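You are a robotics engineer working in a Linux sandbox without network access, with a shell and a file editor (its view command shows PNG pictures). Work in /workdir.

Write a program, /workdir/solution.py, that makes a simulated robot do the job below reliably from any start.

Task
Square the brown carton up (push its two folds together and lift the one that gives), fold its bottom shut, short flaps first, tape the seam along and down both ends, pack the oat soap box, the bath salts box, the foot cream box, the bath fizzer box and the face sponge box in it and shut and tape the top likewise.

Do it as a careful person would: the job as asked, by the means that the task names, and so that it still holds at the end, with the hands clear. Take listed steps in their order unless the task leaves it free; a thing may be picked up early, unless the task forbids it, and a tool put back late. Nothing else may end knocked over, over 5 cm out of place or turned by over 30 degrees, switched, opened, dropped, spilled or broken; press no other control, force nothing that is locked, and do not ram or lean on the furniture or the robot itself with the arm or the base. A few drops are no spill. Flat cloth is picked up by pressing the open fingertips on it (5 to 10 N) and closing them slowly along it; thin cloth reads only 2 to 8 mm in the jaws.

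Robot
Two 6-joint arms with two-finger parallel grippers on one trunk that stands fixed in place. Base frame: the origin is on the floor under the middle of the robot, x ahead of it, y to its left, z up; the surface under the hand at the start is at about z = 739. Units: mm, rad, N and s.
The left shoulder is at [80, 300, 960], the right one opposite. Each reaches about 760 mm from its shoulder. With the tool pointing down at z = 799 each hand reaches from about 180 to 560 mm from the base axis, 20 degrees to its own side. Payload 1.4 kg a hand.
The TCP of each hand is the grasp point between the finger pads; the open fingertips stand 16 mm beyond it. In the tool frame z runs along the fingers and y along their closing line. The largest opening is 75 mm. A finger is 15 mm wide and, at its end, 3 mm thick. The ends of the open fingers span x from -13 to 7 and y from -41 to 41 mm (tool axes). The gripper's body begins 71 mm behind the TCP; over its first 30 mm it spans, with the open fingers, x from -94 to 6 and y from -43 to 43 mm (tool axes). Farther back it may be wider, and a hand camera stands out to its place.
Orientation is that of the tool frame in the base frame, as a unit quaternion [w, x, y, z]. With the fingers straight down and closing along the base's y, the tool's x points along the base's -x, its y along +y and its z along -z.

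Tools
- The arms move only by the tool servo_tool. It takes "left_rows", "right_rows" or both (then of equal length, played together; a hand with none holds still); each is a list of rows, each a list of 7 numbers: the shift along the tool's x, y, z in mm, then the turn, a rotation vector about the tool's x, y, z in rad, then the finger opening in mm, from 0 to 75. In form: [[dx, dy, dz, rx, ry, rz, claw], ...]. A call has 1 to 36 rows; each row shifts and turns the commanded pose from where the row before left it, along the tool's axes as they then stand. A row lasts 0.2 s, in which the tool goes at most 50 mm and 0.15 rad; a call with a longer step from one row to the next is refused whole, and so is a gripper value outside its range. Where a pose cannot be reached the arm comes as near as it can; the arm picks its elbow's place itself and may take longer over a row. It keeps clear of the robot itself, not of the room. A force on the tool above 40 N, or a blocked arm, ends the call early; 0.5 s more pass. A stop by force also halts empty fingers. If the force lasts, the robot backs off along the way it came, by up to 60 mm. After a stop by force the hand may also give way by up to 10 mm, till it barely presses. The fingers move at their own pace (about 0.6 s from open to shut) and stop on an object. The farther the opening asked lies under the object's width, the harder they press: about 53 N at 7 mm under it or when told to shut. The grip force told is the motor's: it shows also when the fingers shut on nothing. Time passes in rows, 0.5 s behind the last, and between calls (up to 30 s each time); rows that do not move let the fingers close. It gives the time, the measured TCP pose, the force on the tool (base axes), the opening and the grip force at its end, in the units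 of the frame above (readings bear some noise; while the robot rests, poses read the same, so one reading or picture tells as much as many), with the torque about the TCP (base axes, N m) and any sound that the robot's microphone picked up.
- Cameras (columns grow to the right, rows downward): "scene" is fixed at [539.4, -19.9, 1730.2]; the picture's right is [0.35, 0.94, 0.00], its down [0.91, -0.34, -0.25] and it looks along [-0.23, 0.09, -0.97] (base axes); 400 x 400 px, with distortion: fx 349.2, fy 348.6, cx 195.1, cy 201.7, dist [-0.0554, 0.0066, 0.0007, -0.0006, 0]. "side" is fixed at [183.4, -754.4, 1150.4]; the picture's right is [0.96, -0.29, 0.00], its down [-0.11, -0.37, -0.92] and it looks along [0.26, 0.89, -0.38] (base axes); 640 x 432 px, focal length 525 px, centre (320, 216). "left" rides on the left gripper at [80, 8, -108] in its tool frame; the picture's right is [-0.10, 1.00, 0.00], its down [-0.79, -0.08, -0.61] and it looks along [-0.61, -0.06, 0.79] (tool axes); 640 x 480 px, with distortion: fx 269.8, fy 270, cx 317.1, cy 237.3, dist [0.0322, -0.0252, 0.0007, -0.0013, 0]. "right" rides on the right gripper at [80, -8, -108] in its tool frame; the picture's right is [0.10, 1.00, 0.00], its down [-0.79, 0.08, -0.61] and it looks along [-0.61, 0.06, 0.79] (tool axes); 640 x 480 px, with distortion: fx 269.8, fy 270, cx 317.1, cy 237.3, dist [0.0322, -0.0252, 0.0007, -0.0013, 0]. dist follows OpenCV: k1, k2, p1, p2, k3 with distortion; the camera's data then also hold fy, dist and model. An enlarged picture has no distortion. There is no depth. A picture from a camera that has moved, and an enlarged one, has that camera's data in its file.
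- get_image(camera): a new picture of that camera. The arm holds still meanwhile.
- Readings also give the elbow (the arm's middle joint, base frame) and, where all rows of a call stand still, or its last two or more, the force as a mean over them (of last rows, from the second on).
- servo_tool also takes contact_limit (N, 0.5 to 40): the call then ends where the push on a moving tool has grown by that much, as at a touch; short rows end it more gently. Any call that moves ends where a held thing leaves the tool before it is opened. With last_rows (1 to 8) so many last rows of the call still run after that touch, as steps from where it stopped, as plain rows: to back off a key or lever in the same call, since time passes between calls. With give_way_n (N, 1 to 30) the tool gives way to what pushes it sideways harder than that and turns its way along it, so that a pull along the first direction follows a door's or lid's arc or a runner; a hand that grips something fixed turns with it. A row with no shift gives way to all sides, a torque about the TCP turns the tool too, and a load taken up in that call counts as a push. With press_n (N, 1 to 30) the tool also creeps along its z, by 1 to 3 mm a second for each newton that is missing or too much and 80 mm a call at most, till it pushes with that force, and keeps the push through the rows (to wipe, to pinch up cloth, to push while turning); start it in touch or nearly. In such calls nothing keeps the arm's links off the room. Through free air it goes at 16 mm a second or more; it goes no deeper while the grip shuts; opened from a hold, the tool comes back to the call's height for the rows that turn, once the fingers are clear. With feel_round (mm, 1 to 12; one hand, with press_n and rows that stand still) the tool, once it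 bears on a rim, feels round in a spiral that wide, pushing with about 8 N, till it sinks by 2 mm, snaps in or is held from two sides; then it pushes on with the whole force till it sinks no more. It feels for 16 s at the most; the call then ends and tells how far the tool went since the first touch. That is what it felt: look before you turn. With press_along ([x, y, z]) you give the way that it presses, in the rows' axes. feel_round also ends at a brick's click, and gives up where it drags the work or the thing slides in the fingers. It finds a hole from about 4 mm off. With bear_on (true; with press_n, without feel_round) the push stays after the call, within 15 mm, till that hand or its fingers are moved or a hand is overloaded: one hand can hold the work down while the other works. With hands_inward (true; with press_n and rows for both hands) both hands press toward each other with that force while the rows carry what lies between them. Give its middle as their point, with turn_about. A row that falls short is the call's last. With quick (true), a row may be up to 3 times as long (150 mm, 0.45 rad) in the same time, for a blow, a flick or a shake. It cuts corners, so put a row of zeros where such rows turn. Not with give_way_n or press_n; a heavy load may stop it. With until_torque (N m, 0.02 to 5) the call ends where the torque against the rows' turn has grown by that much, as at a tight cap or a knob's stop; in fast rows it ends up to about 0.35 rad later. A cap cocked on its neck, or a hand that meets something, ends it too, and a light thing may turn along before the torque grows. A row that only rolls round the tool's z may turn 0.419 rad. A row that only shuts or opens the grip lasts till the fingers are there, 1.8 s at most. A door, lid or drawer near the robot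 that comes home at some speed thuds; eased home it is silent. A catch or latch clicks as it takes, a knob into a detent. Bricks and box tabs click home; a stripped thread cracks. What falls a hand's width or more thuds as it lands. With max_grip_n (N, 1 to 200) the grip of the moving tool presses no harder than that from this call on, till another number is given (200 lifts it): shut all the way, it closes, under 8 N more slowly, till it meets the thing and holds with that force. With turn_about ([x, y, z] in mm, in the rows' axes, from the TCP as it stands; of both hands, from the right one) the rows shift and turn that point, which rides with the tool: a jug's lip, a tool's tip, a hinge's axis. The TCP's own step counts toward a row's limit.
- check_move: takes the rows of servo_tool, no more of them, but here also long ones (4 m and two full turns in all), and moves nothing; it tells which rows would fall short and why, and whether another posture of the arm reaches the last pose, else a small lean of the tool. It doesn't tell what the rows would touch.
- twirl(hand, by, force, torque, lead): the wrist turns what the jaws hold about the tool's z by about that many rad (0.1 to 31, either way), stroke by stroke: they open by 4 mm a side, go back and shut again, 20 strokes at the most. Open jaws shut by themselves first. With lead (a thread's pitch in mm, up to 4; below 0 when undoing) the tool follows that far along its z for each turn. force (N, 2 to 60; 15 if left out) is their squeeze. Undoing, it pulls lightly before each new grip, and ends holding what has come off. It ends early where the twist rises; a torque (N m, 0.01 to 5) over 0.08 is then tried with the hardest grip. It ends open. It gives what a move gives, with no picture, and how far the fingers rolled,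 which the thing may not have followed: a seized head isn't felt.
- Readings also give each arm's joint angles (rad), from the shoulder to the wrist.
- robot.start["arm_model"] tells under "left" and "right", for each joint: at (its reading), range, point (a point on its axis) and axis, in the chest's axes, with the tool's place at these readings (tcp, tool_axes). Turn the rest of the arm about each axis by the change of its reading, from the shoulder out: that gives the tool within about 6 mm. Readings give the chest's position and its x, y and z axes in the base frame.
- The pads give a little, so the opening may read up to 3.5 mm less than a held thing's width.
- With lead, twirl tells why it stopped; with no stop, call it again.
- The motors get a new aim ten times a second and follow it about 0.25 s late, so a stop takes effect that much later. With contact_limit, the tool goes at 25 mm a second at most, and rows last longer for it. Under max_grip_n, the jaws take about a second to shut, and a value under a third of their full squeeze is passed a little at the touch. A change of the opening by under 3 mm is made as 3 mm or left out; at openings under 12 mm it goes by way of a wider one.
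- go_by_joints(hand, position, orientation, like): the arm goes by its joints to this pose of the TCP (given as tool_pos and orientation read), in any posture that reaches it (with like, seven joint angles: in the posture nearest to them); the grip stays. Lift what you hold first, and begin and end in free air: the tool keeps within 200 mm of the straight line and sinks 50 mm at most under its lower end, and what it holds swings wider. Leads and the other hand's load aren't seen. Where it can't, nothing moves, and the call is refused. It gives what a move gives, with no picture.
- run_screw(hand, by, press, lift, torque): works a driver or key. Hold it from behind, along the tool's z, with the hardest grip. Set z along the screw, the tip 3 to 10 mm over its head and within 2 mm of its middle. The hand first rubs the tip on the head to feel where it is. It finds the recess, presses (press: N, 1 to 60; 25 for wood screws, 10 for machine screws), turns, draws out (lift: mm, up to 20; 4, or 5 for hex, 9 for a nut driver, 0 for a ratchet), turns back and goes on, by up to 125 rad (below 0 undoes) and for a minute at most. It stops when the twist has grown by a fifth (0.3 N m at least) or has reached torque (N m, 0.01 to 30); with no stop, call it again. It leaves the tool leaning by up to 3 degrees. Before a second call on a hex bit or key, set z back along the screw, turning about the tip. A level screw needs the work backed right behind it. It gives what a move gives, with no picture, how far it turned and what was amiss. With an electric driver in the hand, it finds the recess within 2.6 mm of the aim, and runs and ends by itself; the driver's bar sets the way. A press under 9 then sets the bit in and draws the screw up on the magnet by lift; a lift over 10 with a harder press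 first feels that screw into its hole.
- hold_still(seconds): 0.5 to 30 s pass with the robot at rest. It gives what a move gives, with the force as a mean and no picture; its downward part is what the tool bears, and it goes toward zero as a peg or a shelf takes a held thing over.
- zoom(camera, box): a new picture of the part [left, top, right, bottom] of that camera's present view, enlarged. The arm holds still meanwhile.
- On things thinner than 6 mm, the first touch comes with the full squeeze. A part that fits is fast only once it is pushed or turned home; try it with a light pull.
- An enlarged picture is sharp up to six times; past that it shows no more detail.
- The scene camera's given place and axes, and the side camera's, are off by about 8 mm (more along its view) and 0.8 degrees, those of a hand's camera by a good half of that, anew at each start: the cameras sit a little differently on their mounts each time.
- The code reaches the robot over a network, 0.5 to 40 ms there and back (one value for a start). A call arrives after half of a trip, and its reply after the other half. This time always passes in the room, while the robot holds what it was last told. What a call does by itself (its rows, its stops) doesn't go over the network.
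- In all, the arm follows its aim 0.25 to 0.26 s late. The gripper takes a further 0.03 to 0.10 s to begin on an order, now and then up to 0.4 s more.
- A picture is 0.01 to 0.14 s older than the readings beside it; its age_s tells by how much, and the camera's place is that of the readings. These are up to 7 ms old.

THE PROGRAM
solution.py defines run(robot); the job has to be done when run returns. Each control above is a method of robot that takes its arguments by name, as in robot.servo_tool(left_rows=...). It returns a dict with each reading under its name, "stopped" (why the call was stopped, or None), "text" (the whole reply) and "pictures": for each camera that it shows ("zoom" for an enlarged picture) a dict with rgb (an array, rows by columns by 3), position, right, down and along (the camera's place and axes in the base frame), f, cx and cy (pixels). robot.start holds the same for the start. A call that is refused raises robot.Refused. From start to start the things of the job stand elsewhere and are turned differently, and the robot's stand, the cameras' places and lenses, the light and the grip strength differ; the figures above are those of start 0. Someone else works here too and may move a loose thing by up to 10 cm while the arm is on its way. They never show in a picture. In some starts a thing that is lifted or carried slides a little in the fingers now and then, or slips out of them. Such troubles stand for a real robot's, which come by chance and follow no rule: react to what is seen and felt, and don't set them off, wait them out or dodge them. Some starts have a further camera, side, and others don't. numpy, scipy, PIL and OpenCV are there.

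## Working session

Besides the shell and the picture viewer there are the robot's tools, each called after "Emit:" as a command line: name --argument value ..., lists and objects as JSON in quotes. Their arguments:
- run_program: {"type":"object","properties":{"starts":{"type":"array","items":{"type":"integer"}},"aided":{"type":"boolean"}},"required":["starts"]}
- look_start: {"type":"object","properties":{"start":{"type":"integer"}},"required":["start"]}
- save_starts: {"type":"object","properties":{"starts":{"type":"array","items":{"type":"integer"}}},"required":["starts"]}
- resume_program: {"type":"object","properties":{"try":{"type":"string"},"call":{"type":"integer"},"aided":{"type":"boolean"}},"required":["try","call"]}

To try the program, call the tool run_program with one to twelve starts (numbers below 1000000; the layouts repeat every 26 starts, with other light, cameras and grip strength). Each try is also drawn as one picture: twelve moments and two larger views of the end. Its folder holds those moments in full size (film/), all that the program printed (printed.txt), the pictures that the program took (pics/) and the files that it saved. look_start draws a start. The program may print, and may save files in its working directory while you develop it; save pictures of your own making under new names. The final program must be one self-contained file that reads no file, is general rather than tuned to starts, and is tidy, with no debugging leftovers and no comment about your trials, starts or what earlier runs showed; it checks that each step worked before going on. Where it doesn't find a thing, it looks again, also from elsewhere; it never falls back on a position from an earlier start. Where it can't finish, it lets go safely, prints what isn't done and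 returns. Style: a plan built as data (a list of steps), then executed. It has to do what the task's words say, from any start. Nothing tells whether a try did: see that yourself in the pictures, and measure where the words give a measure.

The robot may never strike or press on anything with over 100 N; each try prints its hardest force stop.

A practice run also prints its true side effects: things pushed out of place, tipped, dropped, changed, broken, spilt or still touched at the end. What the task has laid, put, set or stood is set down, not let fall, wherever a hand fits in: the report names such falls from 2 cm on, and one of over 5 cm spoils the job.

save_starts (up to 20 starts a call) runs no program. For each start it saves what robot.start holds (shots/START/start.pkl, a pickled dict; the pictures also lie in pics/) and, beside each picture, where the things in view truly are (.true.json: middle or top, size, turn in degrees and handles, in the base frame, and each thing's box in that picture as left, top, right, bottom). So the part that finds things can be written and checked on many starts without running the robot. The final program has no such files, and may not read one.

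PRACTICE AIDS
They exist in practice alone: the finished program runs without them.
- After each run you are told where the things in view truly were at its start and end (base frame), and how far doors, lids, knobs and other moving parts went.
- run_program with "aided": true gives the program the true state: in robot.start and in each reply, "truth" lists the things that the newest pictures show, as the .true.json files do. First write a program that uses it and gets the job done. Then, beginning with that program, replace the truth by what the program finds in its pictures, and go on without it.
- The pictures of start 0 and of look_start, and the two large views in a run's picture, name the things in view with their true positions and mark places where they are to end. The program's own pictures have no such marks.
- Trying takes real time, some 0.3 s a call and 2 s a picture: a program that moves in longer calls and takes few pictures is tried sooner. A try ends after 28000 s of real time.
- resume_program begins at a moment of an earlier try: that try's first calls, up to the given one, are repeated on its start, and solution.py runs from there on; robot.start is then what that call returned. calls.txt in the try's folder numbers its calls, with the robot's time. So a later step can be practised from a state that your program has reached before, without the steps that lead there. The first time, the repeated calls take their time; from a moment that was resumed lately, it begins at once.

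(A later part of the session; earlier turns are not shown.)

Emit:
run_program --starts '[0,1,2,3,4,5,6,7,8,10,11,12]' --aided true

```text
start 0: the program ran to its end; ended at 62 s after 38 calls; force stops 0; side effects: none; picture: runs/057_start0/film.png
truly, at the start (base frame, mm): brown carton middle [398.0, -30.0, 741.0], turned -106.0 degrees; oat soap box middle [334.0, 368.0, 762.0], turned -111.0 degrees; brown carton inside top [355.0, -18.0, 818.0], turned -106.0 degrees; bath salts box middle [418.0, 337.0, 765.0], turned -106.0 degrees; foot cream box middle [344.0, 260.0, 762.0], turned 163.0 degrees; bath fizzer box middle [274.0, 200.0, 766.0], turned 157.0 degrees; face sponge box middle [359.0, 172.0, 761.0], turned 166.0 degrees; gift tray middle [348.0, 273.0, 746.0], turned 161.0 degrees; brown carton left bottom flap middle [326.0, 27.0, 748.0], turned to 0.0 degrees (shut 90.0, open 0.0); brown carton front bottom flap middle [313.0, -6.0, 741.0], turned to 0.0 degrees (shut 90.0, open 0.0); brown carton back bottom flap middle [272.0, -151.0, 750.0], turned to 0.0 degrees (shut 90.0, open 0.0); brown carton left wall middle [408.0, 4.0, 748.0], turned to 2.0 degrees (shut 90.0, open 0.0); brown carton right bottom flap middle [267.0, -185.0, 744.0], turned to -0.0 degrees (shut 90.0, open 0.0); brown carton back wall middle [358.0, -174.0, 750.0], turned to 178.0 degrees (shut 90.0, open 0.0); brown carton right wall middle [348.0, -208.0, 744.0], turned to 2.0 degrees (shut 90.0, open 0.0); brown carton left top flap middle [489.0, -19.0, 748.0], turned to 0.0 degrees (shut 90.0, open 0.0)
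truly, at the end (base frame, mm): brown carton middle [398.0, -30.0, 741.0], turned -106.0 degrees; oat soap box middle [334.0, 368.0, 762.0], turned -111.0 degrees; brown carton inside top [355.0, -18.0, 818.0], turned -106.0 degrees; bath salts box middle [418.0, 337.0, 765.0], turned -106.0 degrees; foot cream box middle [344.0, 260.0, 762.0], turned 163.0 degrees; bath fizzer box middle [274.0, 200.0, 766.0], turned 157.0 degrees; face sponge box middle [359.0, 172.0, 761.0], turned 166.0 degrees; brown carton right bottom flap middle [267.0, -185.0, 744.0], turned to -0.0 degrees (shut 90.0, open 0.0); gift tray middle [348.0, 273.0, 746.0], turned 161.0 degrees; brown carton back bottom flap middle [272.0, -151.0, 750.0], turned to 0.0 degrees (shut 90.0, open 0.0); brown carton right wall middle [348.0, -208.0, 744.0], turned to 2.0 degrees (shut 90.0, open 0.0); brown carton back wall middle [358.0, -174.0, 750.0], turned to 178.0 degrees (shut 90.0, open 0.0); brown carton right top flap middle [430.0, -231.0, 744.0], turned to -0.0 degrees (shut 90.0, open 0.0); brown carton back top flap middle [444.0, -198.0, 750.0], turned to 0.0 degrees (shut 90.0, open 0.0); red tape gun middle [466.0, -403.0, 775.0], turned -7.0 degrees; tape tray middle [466.0, -402.0, 746.0], turned -99.0 degrees
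truly, parts that move: brown carton left bottom flap turns from 90 (shut) to 0 (open) degrees: 0 at the start, 0 to 0 on the way, 0 at the end; brown carton front bottom flap turns from 90 (shut) to 0 (open) degrees: 0 at the start, 0 to 0 on the way, 0 at the end; brown carton back bottom flap turns from 90 (shut) to 0 (open) degrees: 0 at the start, 0 to 0 on the way, 0 at the end; brown carton left wall turns from 90 (shut) to 0 (open) degrees: 2 at the start, 2 to 2 on the way, 2 at the end; brown carton right bottom flap turns from 90 (shut) to 0 (open) degrees: -0 at the start, -0 to -0 on the way, -0 at the end; brown carton back wall turns from 90 (shut) to 0 (open) degrees: 178 at the start, 178 to 178 on the way, 178 at the end; brown carton right wall turns from 90 (shut) to 0 (open) degrees: 2 at the start, 2 to 2 on the way, 2 at the end; brown carton left top flap turns from 90 (shut) to 0 (open) degrees: 0 at the start, 0 to 0 on the way, 0 at the end

start 1: the program ran to its end; ended at 62 s after 38 calls; force stops 0; side effects: none; picture: runs/057_start1/film.png
truly, at the start (base frame, mm): brown carton middle [496.0, -67.0, 732.0], turned -114.0 degrees; oat soap box middle [653.0, 165.0, 753.0], turned 71.0 degrees; brown carton inside top [456.0, -48.0, 808.0], turned -114.0 degrees; bath salts box middle [568.0, 193.0, 756.0], turned 76.0 degrees; foot cream box middle [640.0, 273.0, 753.0], turned -15.0 degrees; bath fizzer box middle [707.0, 336.0, 757.0], turned -21.0 degrees; face sponge box middle [621.0, 360.0, 752.0], turned -12.0 degrees; brown carton back bottom flap middle [354.0, -167.0, 741.0], turned to 0.0 degrees (shut 90.0, open 0.0); brown carton right bottom flap middle [343.0, -201.0, 734.0], turned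 to -0.0 degrees (shut 90.0, open 0.0); brown carton front bottom flap middle [415.0, -30.0, 732.0], turned to 0.0 degrees (shut 90.0, open 0.0); brown carton back wall middle [435.0, -203.0, 741.0], turned to 178.0 degrees (shut 90.0, open 0.0); brown carton left bottom flap middle [433.0, 0.0, 738.0], turned to 0.0 degrees (shut 90.0, open 0.0); brown carton right wall middle [421.0, -236.0, 734.0], turned to 2.0 degrees (shut 90.0, open 0.0); brown carton left wall middle [511.0, -35.0, 738.0], turned to 2.0 degrees (shut 90.0, open 0.0); brown carton back top flap middle [516.0, -240.0, 741.0], turned to 0.0 degrees (shut 90.0, open 0.0); brown carton right top flap middle [498.0, -270.0, 734.0], turned to -0.0 degrees (shut 90.0, open 0.0)
truly, at the end (base frame, mm): brown carton middle [496.0, -67.0, 732.0], turned -114.0 degrees; oat soap box middle [653.0, 165.0, 753.0], turned 71.0 degrees; brown carton inside top [456.0, -48.0, 808.0], turned -114.0 degrees; bath salts box middle [568.0, 193.0, 756.0], turned 76.0 degrees; foot cream box middle [640.0, 273.0, 753.0], turned -15.0 degrees; bath fizzer box middle [707.0, 336.0, 757.0], turned -21.0 degrees; face sponge box middle [621.0, 360.0, 752.0], turned -12.0 degrees; brown carton right bottom flap middle [343.0, -201.0, 734.0], turned to -0.0 degrees (shut 90.0, open 0.0); brown carton back bottom flap middle [354.0, -167.0, 741.0], turned to 0.0 degrees (shut 90.0, open 0.0); brown carton right wall middle [421.0, -236.0, 734.0], turned to 2.0 degrees (shut 90.0, open 0.0); brown carton back wall middle [435.0, -203.0, 741.0], turned to 178.0 degrees (shut 90.0, open 0.0); red tape gun middle [401.0, -459.0, 766.0], turned -13.0 degrees; tape tray middle [401.0, -458.0, 736.0], turned -105.0 degrees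; brown carton right top flap middle [498.0, -270.0, 734.0], turned to -0.0 degrees (shut 90.0, open 0.0); brown carton back top flap middle [516.0, -240.0, 741.0], turned to 0.0 degrees (shut 90.0, open 0.0); brown carton front bottom flap middle [415.0, -30.0, 732.0], turned to 0.0 degrees (shut 90.0, open 0.0)
truly, parts that move: brown carton back bottom flap turns from 90 (shut) to 0 (open) degrees: 0 at the start, 0 to 0 on the way, 0 at the end; brown carton right bottom flap turns from 90 (shut) to 0 (open) degrees: -0 at the start, -0 to -0 on the way, -0 at the end; brown carton front bottom flap turns from 90 (shut) to 0 (open) degrees: 0 at the start, 0 to 0 on the way, 0 at the end; brown carton back wall turns from 90 (shut) to 0 (open) degrees: 178 at the start, 178 to 178 on the way, 178 at the end; brown carton left bottom flap turns from 90 (shut) to 0 (open) degrees: 0 at the start, 0 to 0 on the way, 0 at the end; brown carton right wall turns from 90 (shut) to 0 (open) degrees: 2 at the start, 2 to 2 on the way, 2 at the end; brown carton left wall turns from 90 (shut) to 0 (open) degrees: 2 at the start, 2 to 2 on the way, 2 at the end; brown carton back top flap turns from 90 (shut) to 0 (open) degrees: 0 at the start, 0 to 0 on the way, 0 at the end

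start 2: the program ran to its end; ended at 62 s after 38 calls; force stops 0; side effects: none; picture: runs/057_start2/film.png
truly, at the start (base frame, mm): oat soap box middle [415.0, 304.0, 756.0], turned -89.0 degrees; brown carton inside top [429.0, -89.0, 811.0], turned -86.0 degrees; bath salts box middle [505.0, 306.0, 759.0], turned -84.0 degrees; foot cream box middle [465.0, 207.0, 756.0], turned -175.0 degrees; bath fizzer box middle [422.0, 125.0, 760.0], turned 179.0 degrees; face sponge box middle [512.0, 131.0, 755.0], turned -172.0 degrees; brown carton left bottom flap middle [386.0, -57.0, 741.0], turned to 0.0 degrees (shut 90.0, open 0.0); brown carton front bottom flap middle [385.0, -92.0, 735.0], turned to 0.0 degrees (shut 90.0, open 0.0); brown carton left wall middle [471.0, -51.0, 741.0], turned to 2.0 degrees (shut 90.0, open 0.0); brown carton back bottom flap middle [396.0, -242.0, 744.0], turned to 0.0 degrees (shut 90.0, open 0.0); gift tray middle [464.0, 221.0, 739.0], turned -177.0 degrees; brown carton right bottom flap middle [403.0, -277.0, 737.0], turned to -0.0 degrees (shut 90.0, open 0.0); brown carton back wall middle [485.0, -235.0, 744.0], turned to 178.0 degrees (shut 90.0, open 0.0); brown carton left top flap middle [556.0, -44.0, 741.0], turned to 0.0 degrees (shut 90.0, open 0.0); brown carton front top flap middle [562.0, -79.0, 735.0], turned to 0.0 degrees (shut 90.0, open 0.0); brown carton right wall middle [488.0, -270.0, 737.0], turned to 2.0 degrees (shut 90.0, open 0.0)
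truly, at the end (base frame, mm): brown carton middle [474.0, -86.0, 735.0], turned -86.0 degrees; oat soap box middle [415.0, 304.0, 756.0], turned -89.0 degrees; brown carton inside top [429.0, -89.0, 811.0], turned -86.0 degrees; bath salts box middle [505.0, 306.0, 759.0], turned -84.0 degrees; foot cream box middle [465.0, 207.0, 756.0], turned -175.0 degrees; bath fizzer box middle [422.0, 125.0, 760.0], turned 179.0 degrees; face sponge box middle [512.0, 131.0, 755.0], turned -172.0 degrees; brown carton back bottom flap middle [396.0, -242.0, 744.0], turned to 0.0 degrees (shut 90.0, open 0.0); brown carton right bottom flap middle [403.0, -277.0, 737.0], turned to -0.0 degrees (shut 90.0, open 0.0); gift tray middle [464.0, 221.0, 739.0], turned -177.0 degrees; brown carton front bottom flap middle [385.0, -92.0, 735.0], turned to 0.0 degrees (shut 90.0, open 0.0); brown carton back wall middle [485.0, -235.0, 744.0], turned to 178.0 degrees (shut 90.0, open 0.0); brown carton right wall middle [488.0, -270.0, 737.0], turned to 2.0 degrees (shut 90.0, open 0.0); brown carton left bottom flap middle [386.0, -57.0, 741.0], turned to 0.0 degrees (shut 90.0, open 0.0); brown carton left wall middle [471.0, -51.0, 741.0], turned to 2.0 degrees (shut 90.0, open 0.0)
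truly, parts that move: brown carton left bottom flap turns from 90 (shut) to 0 (open) degrees: 0 at the start, 0 to 0 on the way, 0 at the end; brown carton front bottom flap turns from 90 (shut) to 0 (open) degrees: 0 at the start, 0 to 0 on the way, 0 at the end; brown carton left wall turns from 90 (shut) to 0 (open) degrees: 2 at the start, 2 to 2 on the way, 2 at the end; brown carton back bottom flap turns from 90 (shut) to 0 (open) degrees: 0 at the start, 0 to 0 on the way, 0 at the end; brown carton right bottom flap turns from 90 (shut) to 0 (open) degrees: -0 at the start, -0 to -0 on the way, -0 at the end; brown carton back wall turns from 90 (shut) to 0 (open) degrees: 178 at the start, 178 to 178 on the way, 178 at the end; brown carton left top flap turns from 90 (shut) to 0 (open) degrees: 0 at the start, 0 to 0 on the way, 0 at the end; brown carton front top flap turns from 90 (shut) to 0 (open) degrees: 0 at the start, 0 to 0 on the way, 0 at the end

start 3: the program ran to its end; ended at 62 s after 38 calls; force stops 0; side effects: none; picture: runs/057_start3/film.png
truly, at the start (base frame, mm): brown carton middle [472.0, -103.0, 747.0], turned -79.0 degrees; oat soap box middle [436.0, 275.0, 768.0], turned -94.0 degrees; brown carton inside top [428.0, -111.0, 824.0], turned -79.0 degrees; bath salts box middle [526.0, 271.0, 771.0], turned -89.0 degrees; foot cream box middle [478.0, 175.0, 768.0], turned -180.0 degrees; bath fizzer box middle [429.0, 97.0, 772.0], turned 174.0 degrees; face sponge box middle [519.0, 96.0, 767.0], turned -177.0 degrees; brown carton left bottom flap middle [382.0, -84.0, 753.0], turned to 0.0 degrees (shut 90.0, open 0.0); brown carton front bottom flap middle [384.0, -119.0, 747.0], turned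 to 0.0 degrees (shut 90.0, open 0.0); brown carton left wall middle [465.0, -68.0, 753.0], turned to 2.0 degrees (shut 90.0, open 0.0); gift tray middle [478.0, 189.0, 752.0], turned 178.0 degrees; brown carton back bottom flap middle [412.0, -267.0, 756.0], turned to 0.0 degrees (shut 90.0, open 0.0); brown carton left top flap middle [549.0, -53.0, 753.0], turned to 0.0 degrees (shut 90.0, open 0.0); brown carton front top flap middle [559.0, -86.0, 747.0], turned to 0.0 degrees (shut 90.0, open 0.0); brown carton back wall middle [499.0, -250.0, 756.0], turned to 178.0 degrees (shut 90.0, open 0.0); brown carton right bottom flap middle [423.0, -300.0, 750.0], turned to -0.0 degrees (shut 90.0, open 0.0)
truly, at the end (base frame, mm): brown carton middle [472.0, -103.0, 747.0], turned -79.0 degrees; oat soap box middle [436.0, 275.0, 768.0], turned -94.0 degrees; brown carton inside top [428.0, -111.0, 824.0], turned -79.0 degrees; bath salts box middle [526.0, 271.0, 771.0], turned -89.0 degrees; foot cream box middle [478.0, 175.0, 768.0], turned -180.0 degrees; bath fizzer box middle [429.0, 97.0, 772.0], turned 174.0 degrees; face sponge box middle [519.0, 96.0, 767.0], turned -177.0 degrees; brown carton back bottom flap middle [412.0, -267.0, 756.0], turned to 0.0 degrees (shut 90.0, open 0.0); brown carton right bottom flap middle [423.0, -300.0, 750.0], turned to -0.0 degrees (shut 90.0, open 0.0); brown carton front bottom flap middle [384.0, -119.0, 747.0], turned to 0.0 degrees (shut 90.0, open 0.0); gift tray middle [478.0, 189.0, 752.0], turned 178.0 degrees; brown carton left bottom flap middle [382.0, -84.0, 753.0], turned to 0.0 degrees (shut 90.0, open 0.0); brown carton back wall middle [499.0, -250.0, 756.0], turned to 178.0 degrees (shut 90.0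, open 0.0); brown carton right wall middle [506.0, -285.0, 750.0], turned to 2.0 degrees (shut 90.0, open 0.0); red tape gun middle [446.0, -487.0, 781.0], turned -9.0 degrees; tape tray middle [447.0, -486.0, 752.0], turned -101.0 degrees
truly, parts that move: brown carton left bottom flap turns from 90 (shut) to 0 (open) degrees: 0 at the start, 0 to 0 on the way, 0 at the end; brown carton front bottom flap turns from 90 (shut) to 0 (open) degrees: 0 at the start, 0 to 0 on the way, 0 at the end; brown carton left wall turns from 90 (shut) to 0 (open) degrees: 2 at the start, 2 to 2 on the way, 2 at the end; brown carton back bottom flap turns from 90 (shut) to 0 (open) degrees: 0 at the start, 0 to 0 on the way, 0 at the end; brown carton left top flap turns from 90 (shut) to 0 (open) degrees: 0 at the start, 0 to 0 on the way, 0 at the end; brown carton front top flap turns from 90 (shut) to 0 (open) degrees: 0 at the start, 0 to 0 on the way, 0 at the end; brown carton back wall turns from 90 (shut) to 0 (open) degrees: 178 at the start, 178 to 178 on the way, 178 at the end; brown carton right bottom flap turns from 90 (shut) to 0 (open) degrees: -0 at the start, -0 to -0 on the way, -0 at the end

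start 4: the program ran to its end; ended at 62 s after 38 calls; force stops 0; side effects: none; picture: runs/057_start4/film.png
truly, at the start (base frame, mm): brown carton middle [420.0, -104.0, 738.0], turned -93.0 degrees; oat soap box middle [530.0, 124.0, 759.0], turned 3.0 degrees; brown carton inside top [375.0, -101.0, 815.0], turned -93.0 degrees; bath salts box middle [524.0, 213.0, 762.0], turned 8.0 degrees; foot cream box middle [625.0, 177.0, 759.0], turned -83.0 degrees; bath fizzer box middle [709.0, 139.0, 763.0], turned -89.0 degrees; face sponge box middle [699.0, 228.0, 758.0], turned -80.0 degrees; brown carton left bottom flap middle [337.0, -64.0, 745.0], turned to 0.0 degrees (shut 90.0, open 0.0); brown carton front bottom flap middle [331.0, -99.0, 738.0], turned to 0.0 degrees (shut 90.0, open 0.0); brown carton left wall middle [422.0, -69.0, 745.0], turned to 2.0 degrees (shut 90.0, open 0.0); brown carton back bottom flap middle [322.0, -248.0, 747.0], turned to 0.0 degrees (shut 90.0, open 0.0); brown carton back wall middle [411.0, -254.0, 747.0], turned to 178.0 degrees (shut 90.0, open 0.0); brown carton right bottom flap middle [324.0, -283.0, 741.0], turned to -0.0 degrees (shut 90.0, open 0.0); brown carton left top flap middle [507.0, -74.0, 745.0], turned to 0.0 degrees (shut 90.0, open 0.0); brown carton front top flap middle [508.0, -109.0, 738.0], turned to 0.0 degrees (shut 90.0, open 0.0); brown carton right wall middle [409.0, -289.0, 741.0], turned to 2.0 degrees (shut 90.0, open 0.0)
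truly, at the end (base frame, mm): brown carton middle [420.0, -104.0, 738.0], turned -93.0 degrees; oat soap box middle [530.0, 124.0, 759.0], turned 3.0 degrees; brown carton inside top [375.0, -101.0, 815.0], turned -93.0 degrees; bath salts box middle [524.0, 213.0, 762.0], turned 8.0 degrees; foot cream box middle [625.0, 177.0, 759.0], turned -83.0 degrees; bath fizzer box middle [709.0, 139.0, 763.0], turned -89.0 degrees; face sponge box middle [699.0, 228.0, 758.0], turned -80.0 degrees; brown carton back bottom flap middle [322.0, -248.0, 747.0], turned to 0.0 degrees (shut 90.0, open 0.0); brown carton right bottom flap middle [324.0, -283.0, 741.0], turned to -0.0 degrees (shut 90.0, open 0.0); brown carton back wall middle [411.0, -254.0, 747.0], turned to 178.0 degrees (shut 90.0, open 0.0); brown carton right wall middle [409.0, -289.0, 741.0], turned to 2.0 degrees (shut 90.0, open 0.0); brown carton front bottom flap middle [331.0, -99.0, 738.0], turned to 0.0 degrees (shut 90.0, open 0.0); brown carton left bottom flap middle [337.0, -64.0, 745.0], turned to 0.0 degrees (shut 90.0, open 0.0); brown carton back top flap middle [499.0, -259.0, 747.0], turned to 0.0 degrees (shut 90.0, open 0.0); brown carton right top flap middle [493.0, -294.0, 741.0], turned to -0.0 degrees (shut 90.0, open 0.0); red tape gun middle [360.0, -545.0, 772.0], turned -18.0 degrees
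truly, parts that move: brown carton left bottom flap turns from 90 (shut) to 0 (open) degrees: 0 at the start, 0 to 0 on the way, 0 at the end; brown carton front bottom flap turns from 90 (shut) to 0 (open) degrees: 0 at the start, 0 to 0 on the way, 0 at the end; brown carton left wall turns from 90 (shut) to 0 (open) degrees: 2 at the start, 2 to 2 on the way, 2 at the end; brown carton back bottom flap turns from 90 (shut) to 0 (open) degrees: 0 at the start, 0 to 0 on the way, 0 at the end; brown carton back wall turns from 90 (shut) to 0 (open) degrees: 178 at the start, 178 to 178 on the way, 178 at the end; brown carton right bottom flap turns from 90 (shut) to 0 (open) degrees: -0 at the start, -0 to -0 on the way, -0 at the end; brown carton left top flap turns from 90 (shut) to 0 (open) degrees: 0 at the start, 0 to 0 on the way, 0 at the end; brown carton front top flap turns from 90 (shut) to 0 (open) degrees: 0 at the start, 0 to 0 on the way, 0 at the end

start 5: the program ran to its end; ended at 62 s after 38 calls; force stops 0; side effects: none; picture: runs/057_start5/film.png
truly, at the start (base frame, mm): brown carton middle [472.0, 63.0, 737.0], turned -86.0 degrees; oat soap box middle [619.0, 340.0, 758.0], turned 129.0 degrees; brown carton inside top [428.0, 60.0, 813.0], turned -86.0 degrees; bath salts box middle [550.0, 282.0, 761.0], turned 134.0 degrees; foot cream box middle [520.0, 385.0, 758.0], turned 43.0 degrees; bath fizzer box middle [502.0, 476.0, 762.0], turned 37.0 degrees; face sponge box middle [436.0, 415.0, 757.0], turned 46.0 degrees; brown carton front bottom flap middle [383.0, 56.0, 737.0], turned to 0.0 degrees (shut 90.0, open 0.0); brown carton left bottom flap middle [385.0, 92.0, 743.0], turned to 0.0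 degrees (shut 90.0, open 0.0); brown carton back bottom flap middle [394.0, -93.0, 746.0], turned to 0.0 degrees (shut 90.0, open 0.0); brown carton right bottom flap middle [401.0, -128.0, 739.0], turned to -0.0 degrees (shut 90.0, open 0.0); brown carton left wall middle [469.0, 98.0, 743.0], turned to 2.0 degrees (shut 90.0, open 0.0); brown carton back wall middle [483.0, -87.0, 746.0], turned to 178.0 degrees (shut 90.0, open 0.0); gift tray middle [529.0, 374.0, 741.0], turned 41.0 degrees; brown carton right wall middle [486.0, -122.0, 739.0], turned to 2.0 degrees (shut 90.0, open 0.0); brown carton left top flap middle [554.0, 104.0, 743.0], turned to 0.0 degrees (shut 90.0, open 0.0)
truly, at the end (base frame, mm): brown carton middle [472.0, 63.0, 737.0], turned -86.0 degrees; oat soap box middle [619.0, 340.0, 758.0], turned 129.0 degrees; brown carton inside top [428.0, 60.0, 813.0], turned -86.0 degrees; bath salts box middle [550.0, 282.0, 761.0], turned 134.0 degrees; foot cream box middle [520.0, 385.0, 758.0], turned 43.0 degrees; bath fizzer box middle [502.0, 476.0, 762.0], turned 37.0 degrees; face sponge box middle [436.0, 415.0, 757.0], turned 46.0 degrees; brown carton right bottom flap middle [401.0, -128.0, 739.0], turned to -0.0 degrees (shut 90.0, open 0.0); brown carton left bottom flap middle [385.0, 92.0, 743.0], turned to 0.0 degrees (shut 90.0, open 0.0); brown carton back bottom flap middle [394.0, -93.0, 746.0], turned to 0.0 degrees (shut 90.0, open 0.0); brown carton front bottom flap middle [383.0, 56.0, 737.0], turned to 0.0 degrees (shut 90.0, open 0.0); brown carton left wall middle [469.0, 98.0, 743.0], turned to 2.0 degrees (shut 90.0, open 0.0); brown carton right wall middle [486.0, -122.0, 739.0], turned to 2.0 degrees (shut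 90.0, open 0.0); gift tray middle [529.0, 374.0, 741.0], turned 41.0 degrees; brown carton back wall middle [483.0, -87.0, 746.0], turned to 178.0 degrees (shut 90.0, open 0.0)
truly, parts that move: brown carton front bottom flap turns from 90 (shut) to 0 (open) degrees: 0 at the start, 0 to 0 on the way, 0 at the end; brown carton left bottom flap turns from 90 (shut) to 0 (open) degrees: 0 at the start, 0 to 0 on the way, 0 at the end; brown carton back bottom flap turns from 90 (shut) to 0 (open) degrees: 0 at the start, 0 to 0 on the way, 0 at the end; brown carton right bottom flap turns from 90 (shut) to 0 (open) degrees: -0 at the start, -0 to -0 on the way, -0 at the end; brown carton left wall turns from 90 (shut) to 0 (open) degrees: 2 at the start, 2 to 2 on the way, 2 at the end; brown carton back wall turns from 90 (shut) to 0 (open) degrees: 178 at the start, 178 to 178 on the way, 178 at the end; brown carton right wall turns from 90 (shut) to 0 (open) degrees: 2 at the start, 2 to 2 on the way, 2 at the end; brown carton left top flap turns from 90 (shut) to 0 (open) degrees: 0 at the start, 0 to 0 on the way, 0 at the end

start 6: the program ran to its end; ended at 63 s after 38 calls; force stops 0; side effects: none; picture: runs/057_start6/film.png
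truly, at the start (base frame, mm): brown carton middle [359.0, -161.0, 743.0], turned -129.0 degrees; oat soap box middle [443.0, 56.0, 764.0], turned -26.0 degrees; brown carton inside top [324.0, -132.0, 819.0], turned -129.0 degrees; bath salts box middle [481.0, 138.0, 767.0], turned -21.0 degrees; foot cream box middle [552.0, 58.0, 764.0], turned -112.0 degrees; bath fizzer box middle [607.0, -17.0, 768.0], turned -118.0 degrees; face sponge box middle [641.0, 67.0, 763.0], turned -109.0 degrees; brown carton left wall middle [381.0, -133.0, 749.0], turned to 2.0 degrees (shut 90.0, open 0.0); brown carton left top flap middle [447.0, -187.0, 749.0], turned to 0.0 degrees (shut 90.0, open 0.0); brown carton left bottom flap middle [315.0, -80.0, 749.0], turned to 0.0 degrees (shut 90.0, open 0.0); brown carton front top flap middle [427.0, -217.0, 743.0], turned to 0.0 degrees (shut 90.0, open 0.0); brown carton front bottom flap middle [290.0, -104.0, 743.0], turned to 0.0 degrees (shut 90.0, open 0.0); brown carton back wall middle [264.0, -277.0, 752.0], turned to 178.0 degrees (shut 90.0, open 0.0); brown carton back top flap middle [332.0, -333.0, 752.0], turned to 0.0 degrees (shut 90.0, open 0.0); brown carton back bottom flap middle [195.0, -220.0, 752.0], turned to 0.0 degrees (shut 90.0, open 0.0); brown carton right wall middle [241.0, -304.0, 745.0], turned to 2.0 degrees (shut 90.0, open 0.0)
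truly, at the end (base frame, mm): brown carton middle [359.0, -161.0, 743.0], turned -129.0 degrees; oat soap box middle [443.0, 56.0, 764.0], turned -26.0 degrees; brown carton inside top [324.0, -132.0, 819.0], turned -129.0 degrees; bath salts box middle [481.0, 138.0, 767.0], turned -21.0 degrees; foot cream box middle [552.0, 58.0, 764.0], turned -112.0 degrees; bath fizzer box middle [607.0, -17.0, 768.0], turned -118.0 degrees; face sponge box middle [641.0, 67.0, 763.0], turned -109.0 degrees; brown carton back wall middle [264.0, -277.0, 752.0], turned to 178.0 degrees (shut 90.0, open 0.0); brown carton right wall middle [241.0, -304.0, 745.0], turned to 2.0 degrees (shut 90.0, open 0.0); brown carton back bottom flap middle [195.0, -220.0, 752.0], turned to 0.0 degrees (shut 90.0, open 0.0); brown carton back top flap middle [332.0, -333.0, 752.0], turned to 0.0 degrees (shut 90.0, open 0.0); brown carton right top flap middle [307.0, -358.0, 745.0], turned to -0.0 degrees (shut 90.0, open 0.0); brown carton front bottom flap middle [290.0, -104.0, 743.0], turned to 0.0 degrees (shut 90.0, open 0.0); brown carton left wall middle [381.0, -133.0, 749.0], turned to 2.0 degrees (shut 90.0, open 0.0); brown carton front top flap middle [427.0, -217.0, 743.0], turned to 0.0 degrees (shut 90.0, open 0.0); brown carton left bottom flap middle [315.0, -80.0, 749.0], turned to 0.0 degrees (shut 90.0, open 0.0)
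truly, parts that move: brown carton left wall turns from 90 (shut) to 0 (open) degrees: 2 at the start, 2 to 2 on the way, 2 at the end; brown carton left top flap turns from 90 (shut) to 0 (open) degrees: 0 at the start, 0 to 0 on the way, 0 at the end; brown carton left bottom flap turns from 90 (shut) to 0 (open) degrees: 0 at the start, 0 to 0 on the way, 0 at the end; brown carton front top flap turns from 90 (shut) to 0 (open) degrees: 0 at the start, 0 to 0 on the way, 0 at the end; brown carton front bottom flap turns from 90 (shut) to 0 (open) degrees: 0 at the start, 0 to 0 on the way, 0 at the end; brown carton back wall turns from 90 (shut) to 0 (open) degrees: 178 at the start, 178 to 178 on the way, 178 at the end; brown carton back top flap turns from 90 (shut) to 0 (open) degrees: 0 at the start, 0 to 0 on the way, 0 at the end; brown carton back bottom flap turns from 90 (shut) to 0 (open) degrees: 0 at the start, 0 to 0 on the way, 0 at the end

start 7: the program ran to its end; ended at 63 s after 38 calls; force stops 0; side effects: none; picture: runs/057_start7/film.png
truly, at the start (base frame, mm): brown carton middle [414.0, 0.0, 737.0], turned -120.0 degrees; oat soap box middle [435.0, 366.0, 759.0], turned -66.0 degrees; brown carton inside top [376.0, 22.0, 814.0], turned -120.0 degrees; bath salts box middle [517.0, 404.0, 762.0], turned -61.0 degrees; foot cream box middle [520.0, 297.0, 759.0], turned -152.0 degrees; bath fizzer box middle [514.0, 205.0, 763.0], turned -158.0 degrees; face sponge box middle [594.0, 247.0, 758.0], turned -149.0 degrees; gift tray middle [513.0, 310.0, 742.0], turned -154.0 degrees; brown carton back bottom flap middle [263.0, -87.0, 747.0], turned to 0.0 degrees (shut 90.0, open 0.0); brown carton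 front bottom flap middle [337.0, 44.0, 737.0], turned to 0.0 degrees (shut 90.0, open 0.0); brown carton left bottom flap middle [358.0, 72.0, 744.0], turned to 0.0 degrees (shut 90.0, open 0.0); brown carton right bottom flap middle [249.0, -119.0, 740.0], turned to -0.0 degrees (shut 90.0, open 0.0); brown carton back wall middle [340.0, -130.0, 747.0], turned to 178.0 degrees (shut 90.0, open 0.0); brown carton left wall middle [432.0, 30.0, 744.0], turned to 2.0 degrees (shut 90.0, open 0.0); brown carton right wall middle [323.0, -161.0, 740.0], turned to 2.0 degrees (shut 90.0, open 0.0); brown carton back top flap middle [418.0, -174.0, 747.0], turned to 0.0 degrees (shut 90.0, open 0.0)
truly, at the end (base frame, mm): oat soap box middle [435.0, 366.0, 759.0], turned -66.0 degrees; brown carton inside top [376.0, 22.0, 814.0], turned -120.0 degrees; bath salts box middle [517.0, 404.0, 762.0], turned -61.0 degrees; foot cream box middle [520.0, 297.0, 759.0], turned -152.0 degrees; bath fizzer box middle [514.0, 205.0, 763.0], turned -158.0 degrees; face sponge box middle [594.0, 247.0, 758.0], turned -149.0 degrees; brown carton right wall middle [323.0, -161.0, 740.0], turned to 2.0 degrees (shut 90.0, open 0.0); brown carton right bottom flap middle [249.0, -119.0, 740.0], turned to -0.0 degrees (shut 90.0, open 0.0); brown carton back wall middle [340.0, -130.0, 747.0], turned to 178.0 degrees (shut 90.0, open 0.0); brown carton right top flap middle [397.0, -203.0, 740.0], turned to -0.0 degrees (shut 90.0, open 0.0); brown carton back bottom flap middle [263.0, -87.0, 747.0], turned to 0.0 degrees (shut 90.0, open 0.0); brown carton back top flap middle [418.0, -174.0, 747.0], turned to 0.0 degrees (shut 90.0, open 0.0); red tape gun middle [434.0, -447.0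, 772.0], turned -1.0 degrees; brown carton left bottom flap middle [358.0, 72.0, 744.0], turned to 0.0 degrees (shut 90.0, open 0.0); tape tray middle [434.0, -446.0, 742.0], turned -93.0 degrees; brown carton front bottom flap middle [337.0, 44.0, 737.0], turned to 0.0 degrees (shut 90.0, open 0.0)
truly, parts that move: brown carton back bottom flap turns from 90 (shut) to 0 (open) degrees: 0 at the start, 0 to 0 on the way, 0 at the end; brown carton front bottom flap turns from 90 (shut) to 0 (open) degrees: 0 at the start, 0 to 0 on the way, 0 at the end; brown carton left bottom flap turns from 90 (shut) to 0 (open) degrees: 0 at the start, 0 to 0 on the way, 0 at the end; brown carton right bottom flap turns from 90 (shut) to 0 (open) degrees: -0 at the start, -0 to -0 on the way, -0 at the end; brown carton back wall turns from 90 (shut) to 0 (open) degrees: 178 at the start, 178 to 178 on the way, 178 at the end; brown carton left wall turns from 90 (shut) to 0 (open) degrees: 2 at the start, 2 to 2 on the way, 2 at the end; brown carton right wall turns from 90 (shut) to 0 (open) degrees: 2 at the start, 2 to 2 on the way, 2 at the end; brown carton back top flap turns from 90 (shut) to 0 (open) degrees: 0 at the start, 0 to 0 on the way, 0 at the end

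start 8: the program ran to its end; ended at 64 s after 38 calls; force stops 0; side effects: none; picture: runs/057_start8/film.png
truly, at the start (base frame, mm): brown carton middle [470.0, 48.0, 734.0], turned -81.0 degrees; oat soap box middle [322.0, 307.0, 756.0], turned -14.0 degrees; brown carton inside top [426.0, 41.0, 811.0], turned -81.0 degrees; bath salts box middle [343.0, 395.0, 759.0], turned -9.0 degrees; foot cream box middle [428.0, 331.0, 756.0], turned -100.0 degrees; bath fizzer box middle [496.0, 269.0, 760.0], turned -106.0 degrees; face sponge box middle [513.0, 357.0, 755.0], turned -97.0 degrees; brown carton front bottom flap middle [382.0, 34.0, 734.0], turned to 0.0 degrees (shut 90.0, open 0.0); brown carton left bottom flap middle [381.0, 70.0, 741.0], turned to 0.0 degrees (shut 90.0, open 0.0); brown carton back bottom flap middle [405.0, -114.0, 744.0], turned to 0.0 degrees (shut 90.0, open 0.0); brown carton right bottom flap middle [414.0, -148.0, 737.0], turned to -0.0 degrees (shut 90.0, open 0.0); brown carton left wall middle [465.0, 82.0, 741.0], turned to 2.0 degrees (shut 90.0, open 0.0); brown carton back wall middle [493.0, -101.0, 744.0], turned to 178.0 degrees (shut 90.0, open 0.0); gift tray middle [414.0, 333.0, 739.0], turned -102.0 degrees; brown carton right wall middle [498.0, -135.0, 737.0], turned to 2.0 degrees (shut 90.0, open 0.0); brown carton left top flap middle [549.0, 95.0, 741.0], turned to 0.0 degrees (shut 90.0, open 0.0)
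truly, at the end (base frame, mm): brown carton middle [470.0, 48.0, 734.0], turned -81.0 degrees; oat soap box middle [322.0, 307.0, 756.0], turned -14.0 degrees; brown carton inside top [426.0, 41.0, 811.0], turned -81.0 degrees; bath salts box middle [343.0, 395.0, 759.0], turned -9.0 degrees; foot cream box middle [428.0, 331.0, 756.0], turned -100.0 degrees; bath fizzer box middle [496.0, 269.0, 760.0], turned -106.0 degrees; face sponge box middle [513.0, 357.0, 755.0], turned -97.0 degrees; gift tray middle [414.0, 333.0, 739.0], turned -102.0 degrees; brown carton right bottom flap middle [414.0, -148.0, 737.0], turned to -0.0 degrees (shut 90.0, open 0.0); brown carton back bottom flap middle [405.0, -114.0, 744.0], turned to 0.0 degrees (shut 90.0, open 0.0); brown carton left bottom flap middle [381.0, 70.0, 741.0], turned to 0.0 degrees (shut 90.0, open 0.0); brown carton front bottom flap middle [382.0, 34.0, 734.0], turned to 0.0 degrees (shut 90.0, open 0.0); brown carton left wall middle [465.0, 82.0, 741.0], turned to 2.0 degrees (shut 90.0, open 0.0); red tape gun middle [538.0, -332.0, 769.0], turned 11.0 degrees; brown carton right wall middle [498.0, -135.0, 737.0], turned to 2.0 degrees (shut 90.0, open 0.0); tape tray middle [538.0, -331.0, 739.0], turned -81.0 degrees
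truly, parts that move: brown carton front bottom flap turns from 90 (shut) to 0 (open) degrees: 0 at the start, 0 to 0 on the way, 0 at the end; brown carton left bottom flap turns from 90 (shut) to 0 (open) degrees: 0 at the start, 0 to 0 on the way, 0 at the end; brown carton back bottom flap turns from 90 (shut) to 0 (open) degrees: 0 at the start, 0 to 0 on the way, 0 at the end; brown carton right bottom flap turns from 90 (shut) to 0 (open) degrees: -0 at the start, -0 to -0 on the way, -0 at the end; brown carton left wall turns from 90 (shut) to 0 (open) degrees: 2 at the start, 2 to 2 on the way, 2 at the end; brown carton back wall turns from 90 (shut) to 0 (open) degrees: 178 at the start, 178 to 178 on the way, 178 at the end; brown carton right wall turns from 90 (shut) to 0 (open) degrees: 2 at the start, 2 to 2 on the way, 2 at the end; brown carton left top flap turns from 90 (shut) to 0 (open) degrees: 0 at the start, 0 to 0 on the way, 0 at the end

start 10: the program ran to its end; ended at 62 s after 38 calls; force stops 0; side effects: none; picture: runs/057_start10/film.png
truly, at the start (base frame, mm): brown carton middle [402.0, 141.0, 750.0], turned -28.0 degrees; oat soap box middle [367.0, 489.0, 771.0], turned 147.0 degrees; brown carton inside top [381.0, 102.0, 826.0], turned -28.0 degrees; bath salts box middle [319.0, 413.0, 774.0], turned 152.0 degrees; foot cream box middle [259.0, 502.0, 771.0], turned 61.0 degrees; bath fizzer box middle [215.0, 583.0, 775.0], turned 55.0 degrees; face sponge box middle [170.0, 505.0, 770.0], turned 64.0 degrees; brown carton left bottom flap middle [331.0, 82.0, 756.0], turned to 0.0 degrees (shut 90.0, open 0.0); brown carton front bottom flap middle [360.0, 63.0, 750.0], turned to 0.0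 degrees (shut 90.0, open 0.0); gift tray middle [271.0, 495.0, 754.0], turned 59.0 degrees; brown carton left wall middle [371.0, 158.0, 756.0], turned to 2.0 degrees (shut 90.0, open 0.0); brown carton back bottom flap middle [493.0, -8.0, 759.0], turned to 0.0 degrees (shut 90.0, open 0.0); brown carton left top flap middle [410.0, 233.0, 756.0], turned to 0.0 degrees (shut 90.0, open 0.0); brown carton front top flap middle [443.0, 220.0, 750.0], turned to 0.0 degrees (shut 90.0, open 0.0); brown carton right bottom flap middle [525.0, -21.0, 752.0], turned to -0.0 degrees (shut 90.0, open 0.0); brown carton back wall middle [534.0, 71.0, 759.0], turned to 178.0 degrees (shut 90.0, open 0.0)
truly, at the end (base frame, mm): brown carton middle [402.0, 141.0, 750.0], turned -28.0 degrees; oat soap box middle [367.0, 489.0, 771.0], turned 147.0 degrees; brown carton inside top [381.0, 102.0, 826.0], turned -28.0 degrees; bath salts box middle [319.0, 413.0, 774.0], turned 152.0 degrees; foot cream box middle [259.0, 502.0, 771.0], turned 61.0 degrees; bath fizzer box middle [215.0, 583.0, 775.0], turned 55.0 degrees; face sponge box middle [170.0, 505.0, 770.0], turned 64.0 degrees; brown carton left top flap middle [410.0, 233.0, 756.0], turned to 0.0 degrees (shut 90.0, open 0.0); brown carton left wall middle [371.0, 158.0, 756.0], turned to 2.0 degrees (shut 90.0, open 0.0); gift tray middle [271.0, 495.0, 754.0], turned 59.0 degrees; brown carton left bottom flap middle [331.0, 82.0, 756.0], turned to 0.0 degrees (shut 90.0, open 0.0); brown carton front top flap middle [443.0, 220.0, 750.0], turned to 0.0 degrees (shut 90.0, open 0.0); brown carton front bottom flap middle [360.0, 63.0, 750.0], turned to 0.0 degrees (shut 90.0, open 0.0)
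truly, parts that move: brown carton left bottom flap turns from 90 (shut) to 0 (open) degrees: 0 at the start, 0 to 0 on the way, 0 at the end; brown carton front bottom flap turns from 90 (shut) to 0 (open) degrees: 0 at the start, 0 to 0 on the way, 0 at the end; brown carton left wall turns from 90 (shut) to 0 (open) degrees: 2 at the start, 2 to 2 on the way, 2 at the end; brown carton back bottom flap turns from 90 (shut) to 0 (open) degrees: 0 at the start, 0 to 0 on the way, 0 at the end; brown carton left top flap turns from 90 (shut) to 0 (open) degrees: 0 at the start, 0 to 0 on the way, 0 at the end; brown carton front top flap turns from 90 (shut) to 0 (open) degrees: 0 at the start, 0 to 0 on the way, 0 at the end; brown carton right bottom flap turns from 90 (shut) to 0 (open) degrees: -0 at the start, -0 to -0 on the way, -0 at the end; brown carton back wall turns from 90 (shut) to 0 (open) degrees: 178 at the start, 178 to 178 on the way, 178 at the end

start 11: the program ran to its end; ended at 61 s after 38 calls; force stops 0; side effects: none; picture: runs/057_start11/film.png
truly, at the start (base frame, mm): brown carton middle [415.0, -155.0, 746.0], turned -114.0 degrees; oat soap box middle [727.0, 118.0, 767.0], turned 104.0 degrees; brown carton inside top [374.0, -138.0, 822.0], turned -114.0 degrees; bath salts box middle [640.0, 95.0, 770.0], turned 109.0 degrees; foot cream box middle [657.0, 201.0, 767.0], turned 18.0 degrees; bath fizzer box middle [679.0, 290.0, 771.0], turned 12.0 degrees; face sponge box middle [593.0, 264.0, 766.0], turned 21.0 degrees; brown carton left bottom flap middle [351.0, -89.0, 752.0], turned to 0.0 degrees (shut 90.0, open 0.0); brown carton front bottom flap middle [334.0, -120.0, 746.0], turned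 to 0.0 degrees (shut 90.0, open 0.0); brown carton left wall middle [429.0, -123.0, 752.0], turned to 2.0 degrees (shut 90.0, open 0.0); brown carton back bottom flap middle [273.0, -257.0, 755.0], turned to 0.0 degrees (shut 90.0, open 0.0); brown carton back wall middle [355.0, -293.0, 755.0], turned to 178.0 degrees (shut 90.0, open 0.0); brown carton right bottom flap middle [263.0, -291.0, 748.0], turned to -0.0 degrees (shut 90.0, open 0.0); brown carton left top flap middle [507.0, -158.0, 752.0], turned to 0.0 degrees (shut 90.0, open 0.0); brown carton front top flap middle [496.0, -191.0, 746.0], turned to 0.0 degrees (shut 90.0, open 0.0); brown carton right wall middle [340.0, -325.0, 748.0], turned to 2.0 degrees (shut 90.0, open 0.0)
truly, at the end (base frame, mm): brown carton middle [415.0, -155.0, 746.0], turned -114.0 degrees; oat soap box middle [727.0, 118.0, 767.0], turned 104.0 degrees; brown carton inside top [374.0, -138.0, 822.0], turned -114.0 degrees; bath salts box middle [640.0, 95.0, 770.0], turned 109.0 degrees; foot cream box middle [657.0, 201.0, 767.0], turned 18.0 degrees; bath fizzer box middle [679.0, 290.0, 771.0], turned 12.0 degrees; face sponge box middle [593.0, 264.0, 766.0], turned 21.0 degrees; brown carton back bottom flap middle [273.0, -257.0, 755.0], turned to 0.0 degrees (shut 90.0, open 0.0); brown carton right bottom flap middle [263.0, -291.0, 748.0], turned to -0.0 degrees (shut 90.0, open 0.0); brown carton back wall middle [355.0, -293.0, 755.0], turned to 178.0 degrees (shut 90.0, open 0.0); brown carton right wall middle [340.0, -325.0, 748.0], turned to 2.0 degrees (shut 90.0, open 0.0); brown carton front bottom flap middle [334.0, -120.0, 746.0], turned to 0.0 degrees (shut 90.0, open 0.0); brown carton back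 top flap middle [436.0, -328.0, 755.0], turned to 0.0 degrees (shut 90.0, open 0.0); brown carton right top flap middle [418.0, -359.0, 748.0], turned to -0.0 degrees (shut 90.0, open 0.0); brown carton left bottom flap middle [351.0, -89.0, 752.0], turned to 0.0 degrees (shut 90.0, open 0.0); brown carton left wall middle [429.0, -123.0, 752.0], turned to 2.0 degrees (shut 90.0, open 0.0)
truly, parts that move: brown carton left bottom flap turns from 90 (shut) to 0 (open) degrees: 0 at the start, 0 to 0 on the way, 0 at the end; brown carton front bottom flap turns from 90 (shut) to 0 (open) degrees: 0 at the start, 0 to 0 on the way, 0 at the end; brown carton left wall turns from 90 (shut) to 0 (open) degrees: 2 at the start, 2 to 2 on the way, 2 at the end; brown carton back bottom flap turns from 90 (shut) to 0 (open) degrees: 0 at the start, 0 to 0 on the way, 0 at the end; brown carton back wall turns from 90 (shut) to 0 (open) degrees: 178 at the start, 178 to 178 on the way, 178 at the end; brown carton right bottom flap turns from 90 (shut) to 0 (open) degrees: -0 at the start, -0 to -0 on the way, -0 at the end; brown carton left top flap turns from 90 (shut) to 0 (open) degrees: 0 at the start, 0 to 0 on the way, 0 at the end; brown carton front top flap turns from 90 (shut) to 0 (open) degrees: 0 at the start, 0 to 0 on the way, 0 at the end

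start 12: the program ran to its end; ended at 64 s after 38 calls; force stops 0; side effects: none; picture: runs/057_start12/film.png
truly, at the start (base frame, mm): brown carton middle [422.0, -18.0, 740.0], turned -105.0 degrees; oat soap box middle [442.0, 204.0, 761.0], turned 86.0 degrees; brown carton inside top [379.0, -7.0, 817.0], turned -105.0 degrees; bath salts box middle [352.0, 209.0, 764.0], turned 91.0 degrees; foot cream box middle [401.0, 304.0, 761.0], turned 0.0 degrees; bath fizzer box middle [449.0, 383.0, 765.0], turned -6.0 degrees; face sponge box middle [359.0, 384.0, 760.0], turned 3.0 degrees; brown carton front bottom flap middle [336.0, 5.0, 740.0], turned to 0.0 degrees (shut 90.0, open 0.0); brown carton back bottom flap middle [298.0, -140.0, 749.0], turned to 0.0 degrees (shut 90.0, open 0.0); brown carton left bottom flap middle [349.0, 38.0, 747.0], turned to 0.0 degrees (shut 90.0, open 0.0); brown carton right bottom flap middle [292.0, -175.0, 743.0], turned to -0.0 degrees (shut 90.0, open 0.0); gift tray middle [400.0, 290.0, 745.0], turned -2.0 degrees; brown carton back wall middle [383.0, -163.0, 749.0], turned to 178.0 degrees (shut 90.0, open 0.0); brown carton left wall middle [431.0, 16.0, 747.0], turned to 2.0 degrees (shut 90.0, open 0.0); brown carton right wall middle [374.0, -197.0, 743.0], turned to 2.0 degrees (shut 90.0, open 0.0); brown carton front top flap middle [508.0, -41.0, 740.0], turned to 0.0 degrees (shut 90.0, open 0.0)
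truly, at the end (base frame, mm): brown carton middle [422.0, -18.0, 740.0], turned -105.0 degrees; oat soap box middle [442.0, 204.0, 761.0], turned 86.0 degrees; brown carton inside top [379.0, -7.0, 817.0], turned -105.0 degrees; bath salts box middle [352.0, 209.0, 764.0], turned 91.0 degrees; foot cream box middle [401.0, 304.0, 761.0], turned 0.0 degrees; bath fizzer box middle [449.0, 383.0, 765.0], turned -6.0 degrees; face sponge box middle [359.0, 384.0, 760.0], turned 3.0 degrees; brown carton right bottom flap middle [292.0, -175.0, 743.0], turned to -0.0 degrees (shut 90.0, open 0.0); brown carton back bottom flap middle [298.0, -140.0, 749.0], turned to 0.0 degrees (shut 90.0, open 0.0); gift tray middle [400.0, 290.0, 745.0], turned -2.0 degrees; brown carton right wall middle [374.0, -197.0, 743.0], turned to 2.0 degrees (shut 90.0, open 0.0); brown carton back wall middle [383.0, -163.0, 749.0], turned to 178.0 degrees (shut 90.0, open 0.0); brown carton right top flap middle [456.0, -219.0, 743.0], turned to -0.0 degrees (shut 90.0, open 0.0); brown carton back top flap middle [469.0, -186.0, 749.0], turned to 0.0 degrees (shut 90.0, open 0.0); red tape gun middle [473.0, -400.0, 774.0], turned -9.0 degrees; brown carton left bottom flap middle [349.0, 38.0, 747.0], turned to 0.0 degrees (shut 90.0, open 0.0)
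truly, parts that move: brown carton front bottom flap turns from 90 (shut) to 0 (open) degrees: 0 at the start, 0 to 0 on the way, 0 at the end; brown carton back bottom flap turns from 90 (shut) to 0 (open) degrees: 0 at the start, 0 to 0 on the way, 0 at the end; brown carton left bottom flap turns from 90 (shut) to 0 (open) degrees: 0 at the start, 0 to 0 on the way, 0 at the end; brown carton right bottom flap turns from 90 (shut) to 0 (open) degrees: -0 at the start, -0 to -0 on the way, -0 at the end; brown carton back wall turns from 90 (shut) to 0 (open) degrees: 178 at the start, 178 to 178 on the way, 178 at the end; brown carton left wall turns from 90 (shut) to 0 (open) degrees: 2 at the start, 2 to 2 on the way, 2 at the end; brown carton right wall turns from 90 (shut) to 0 (open) degrees: 2 at the start, 2 to 2 on the way, 2 at the end; brown carton front top flap turns from 90 (shut) to 0 (open) degrees: 0 at the start, 0 to 0 on the way, 0 at the end
```

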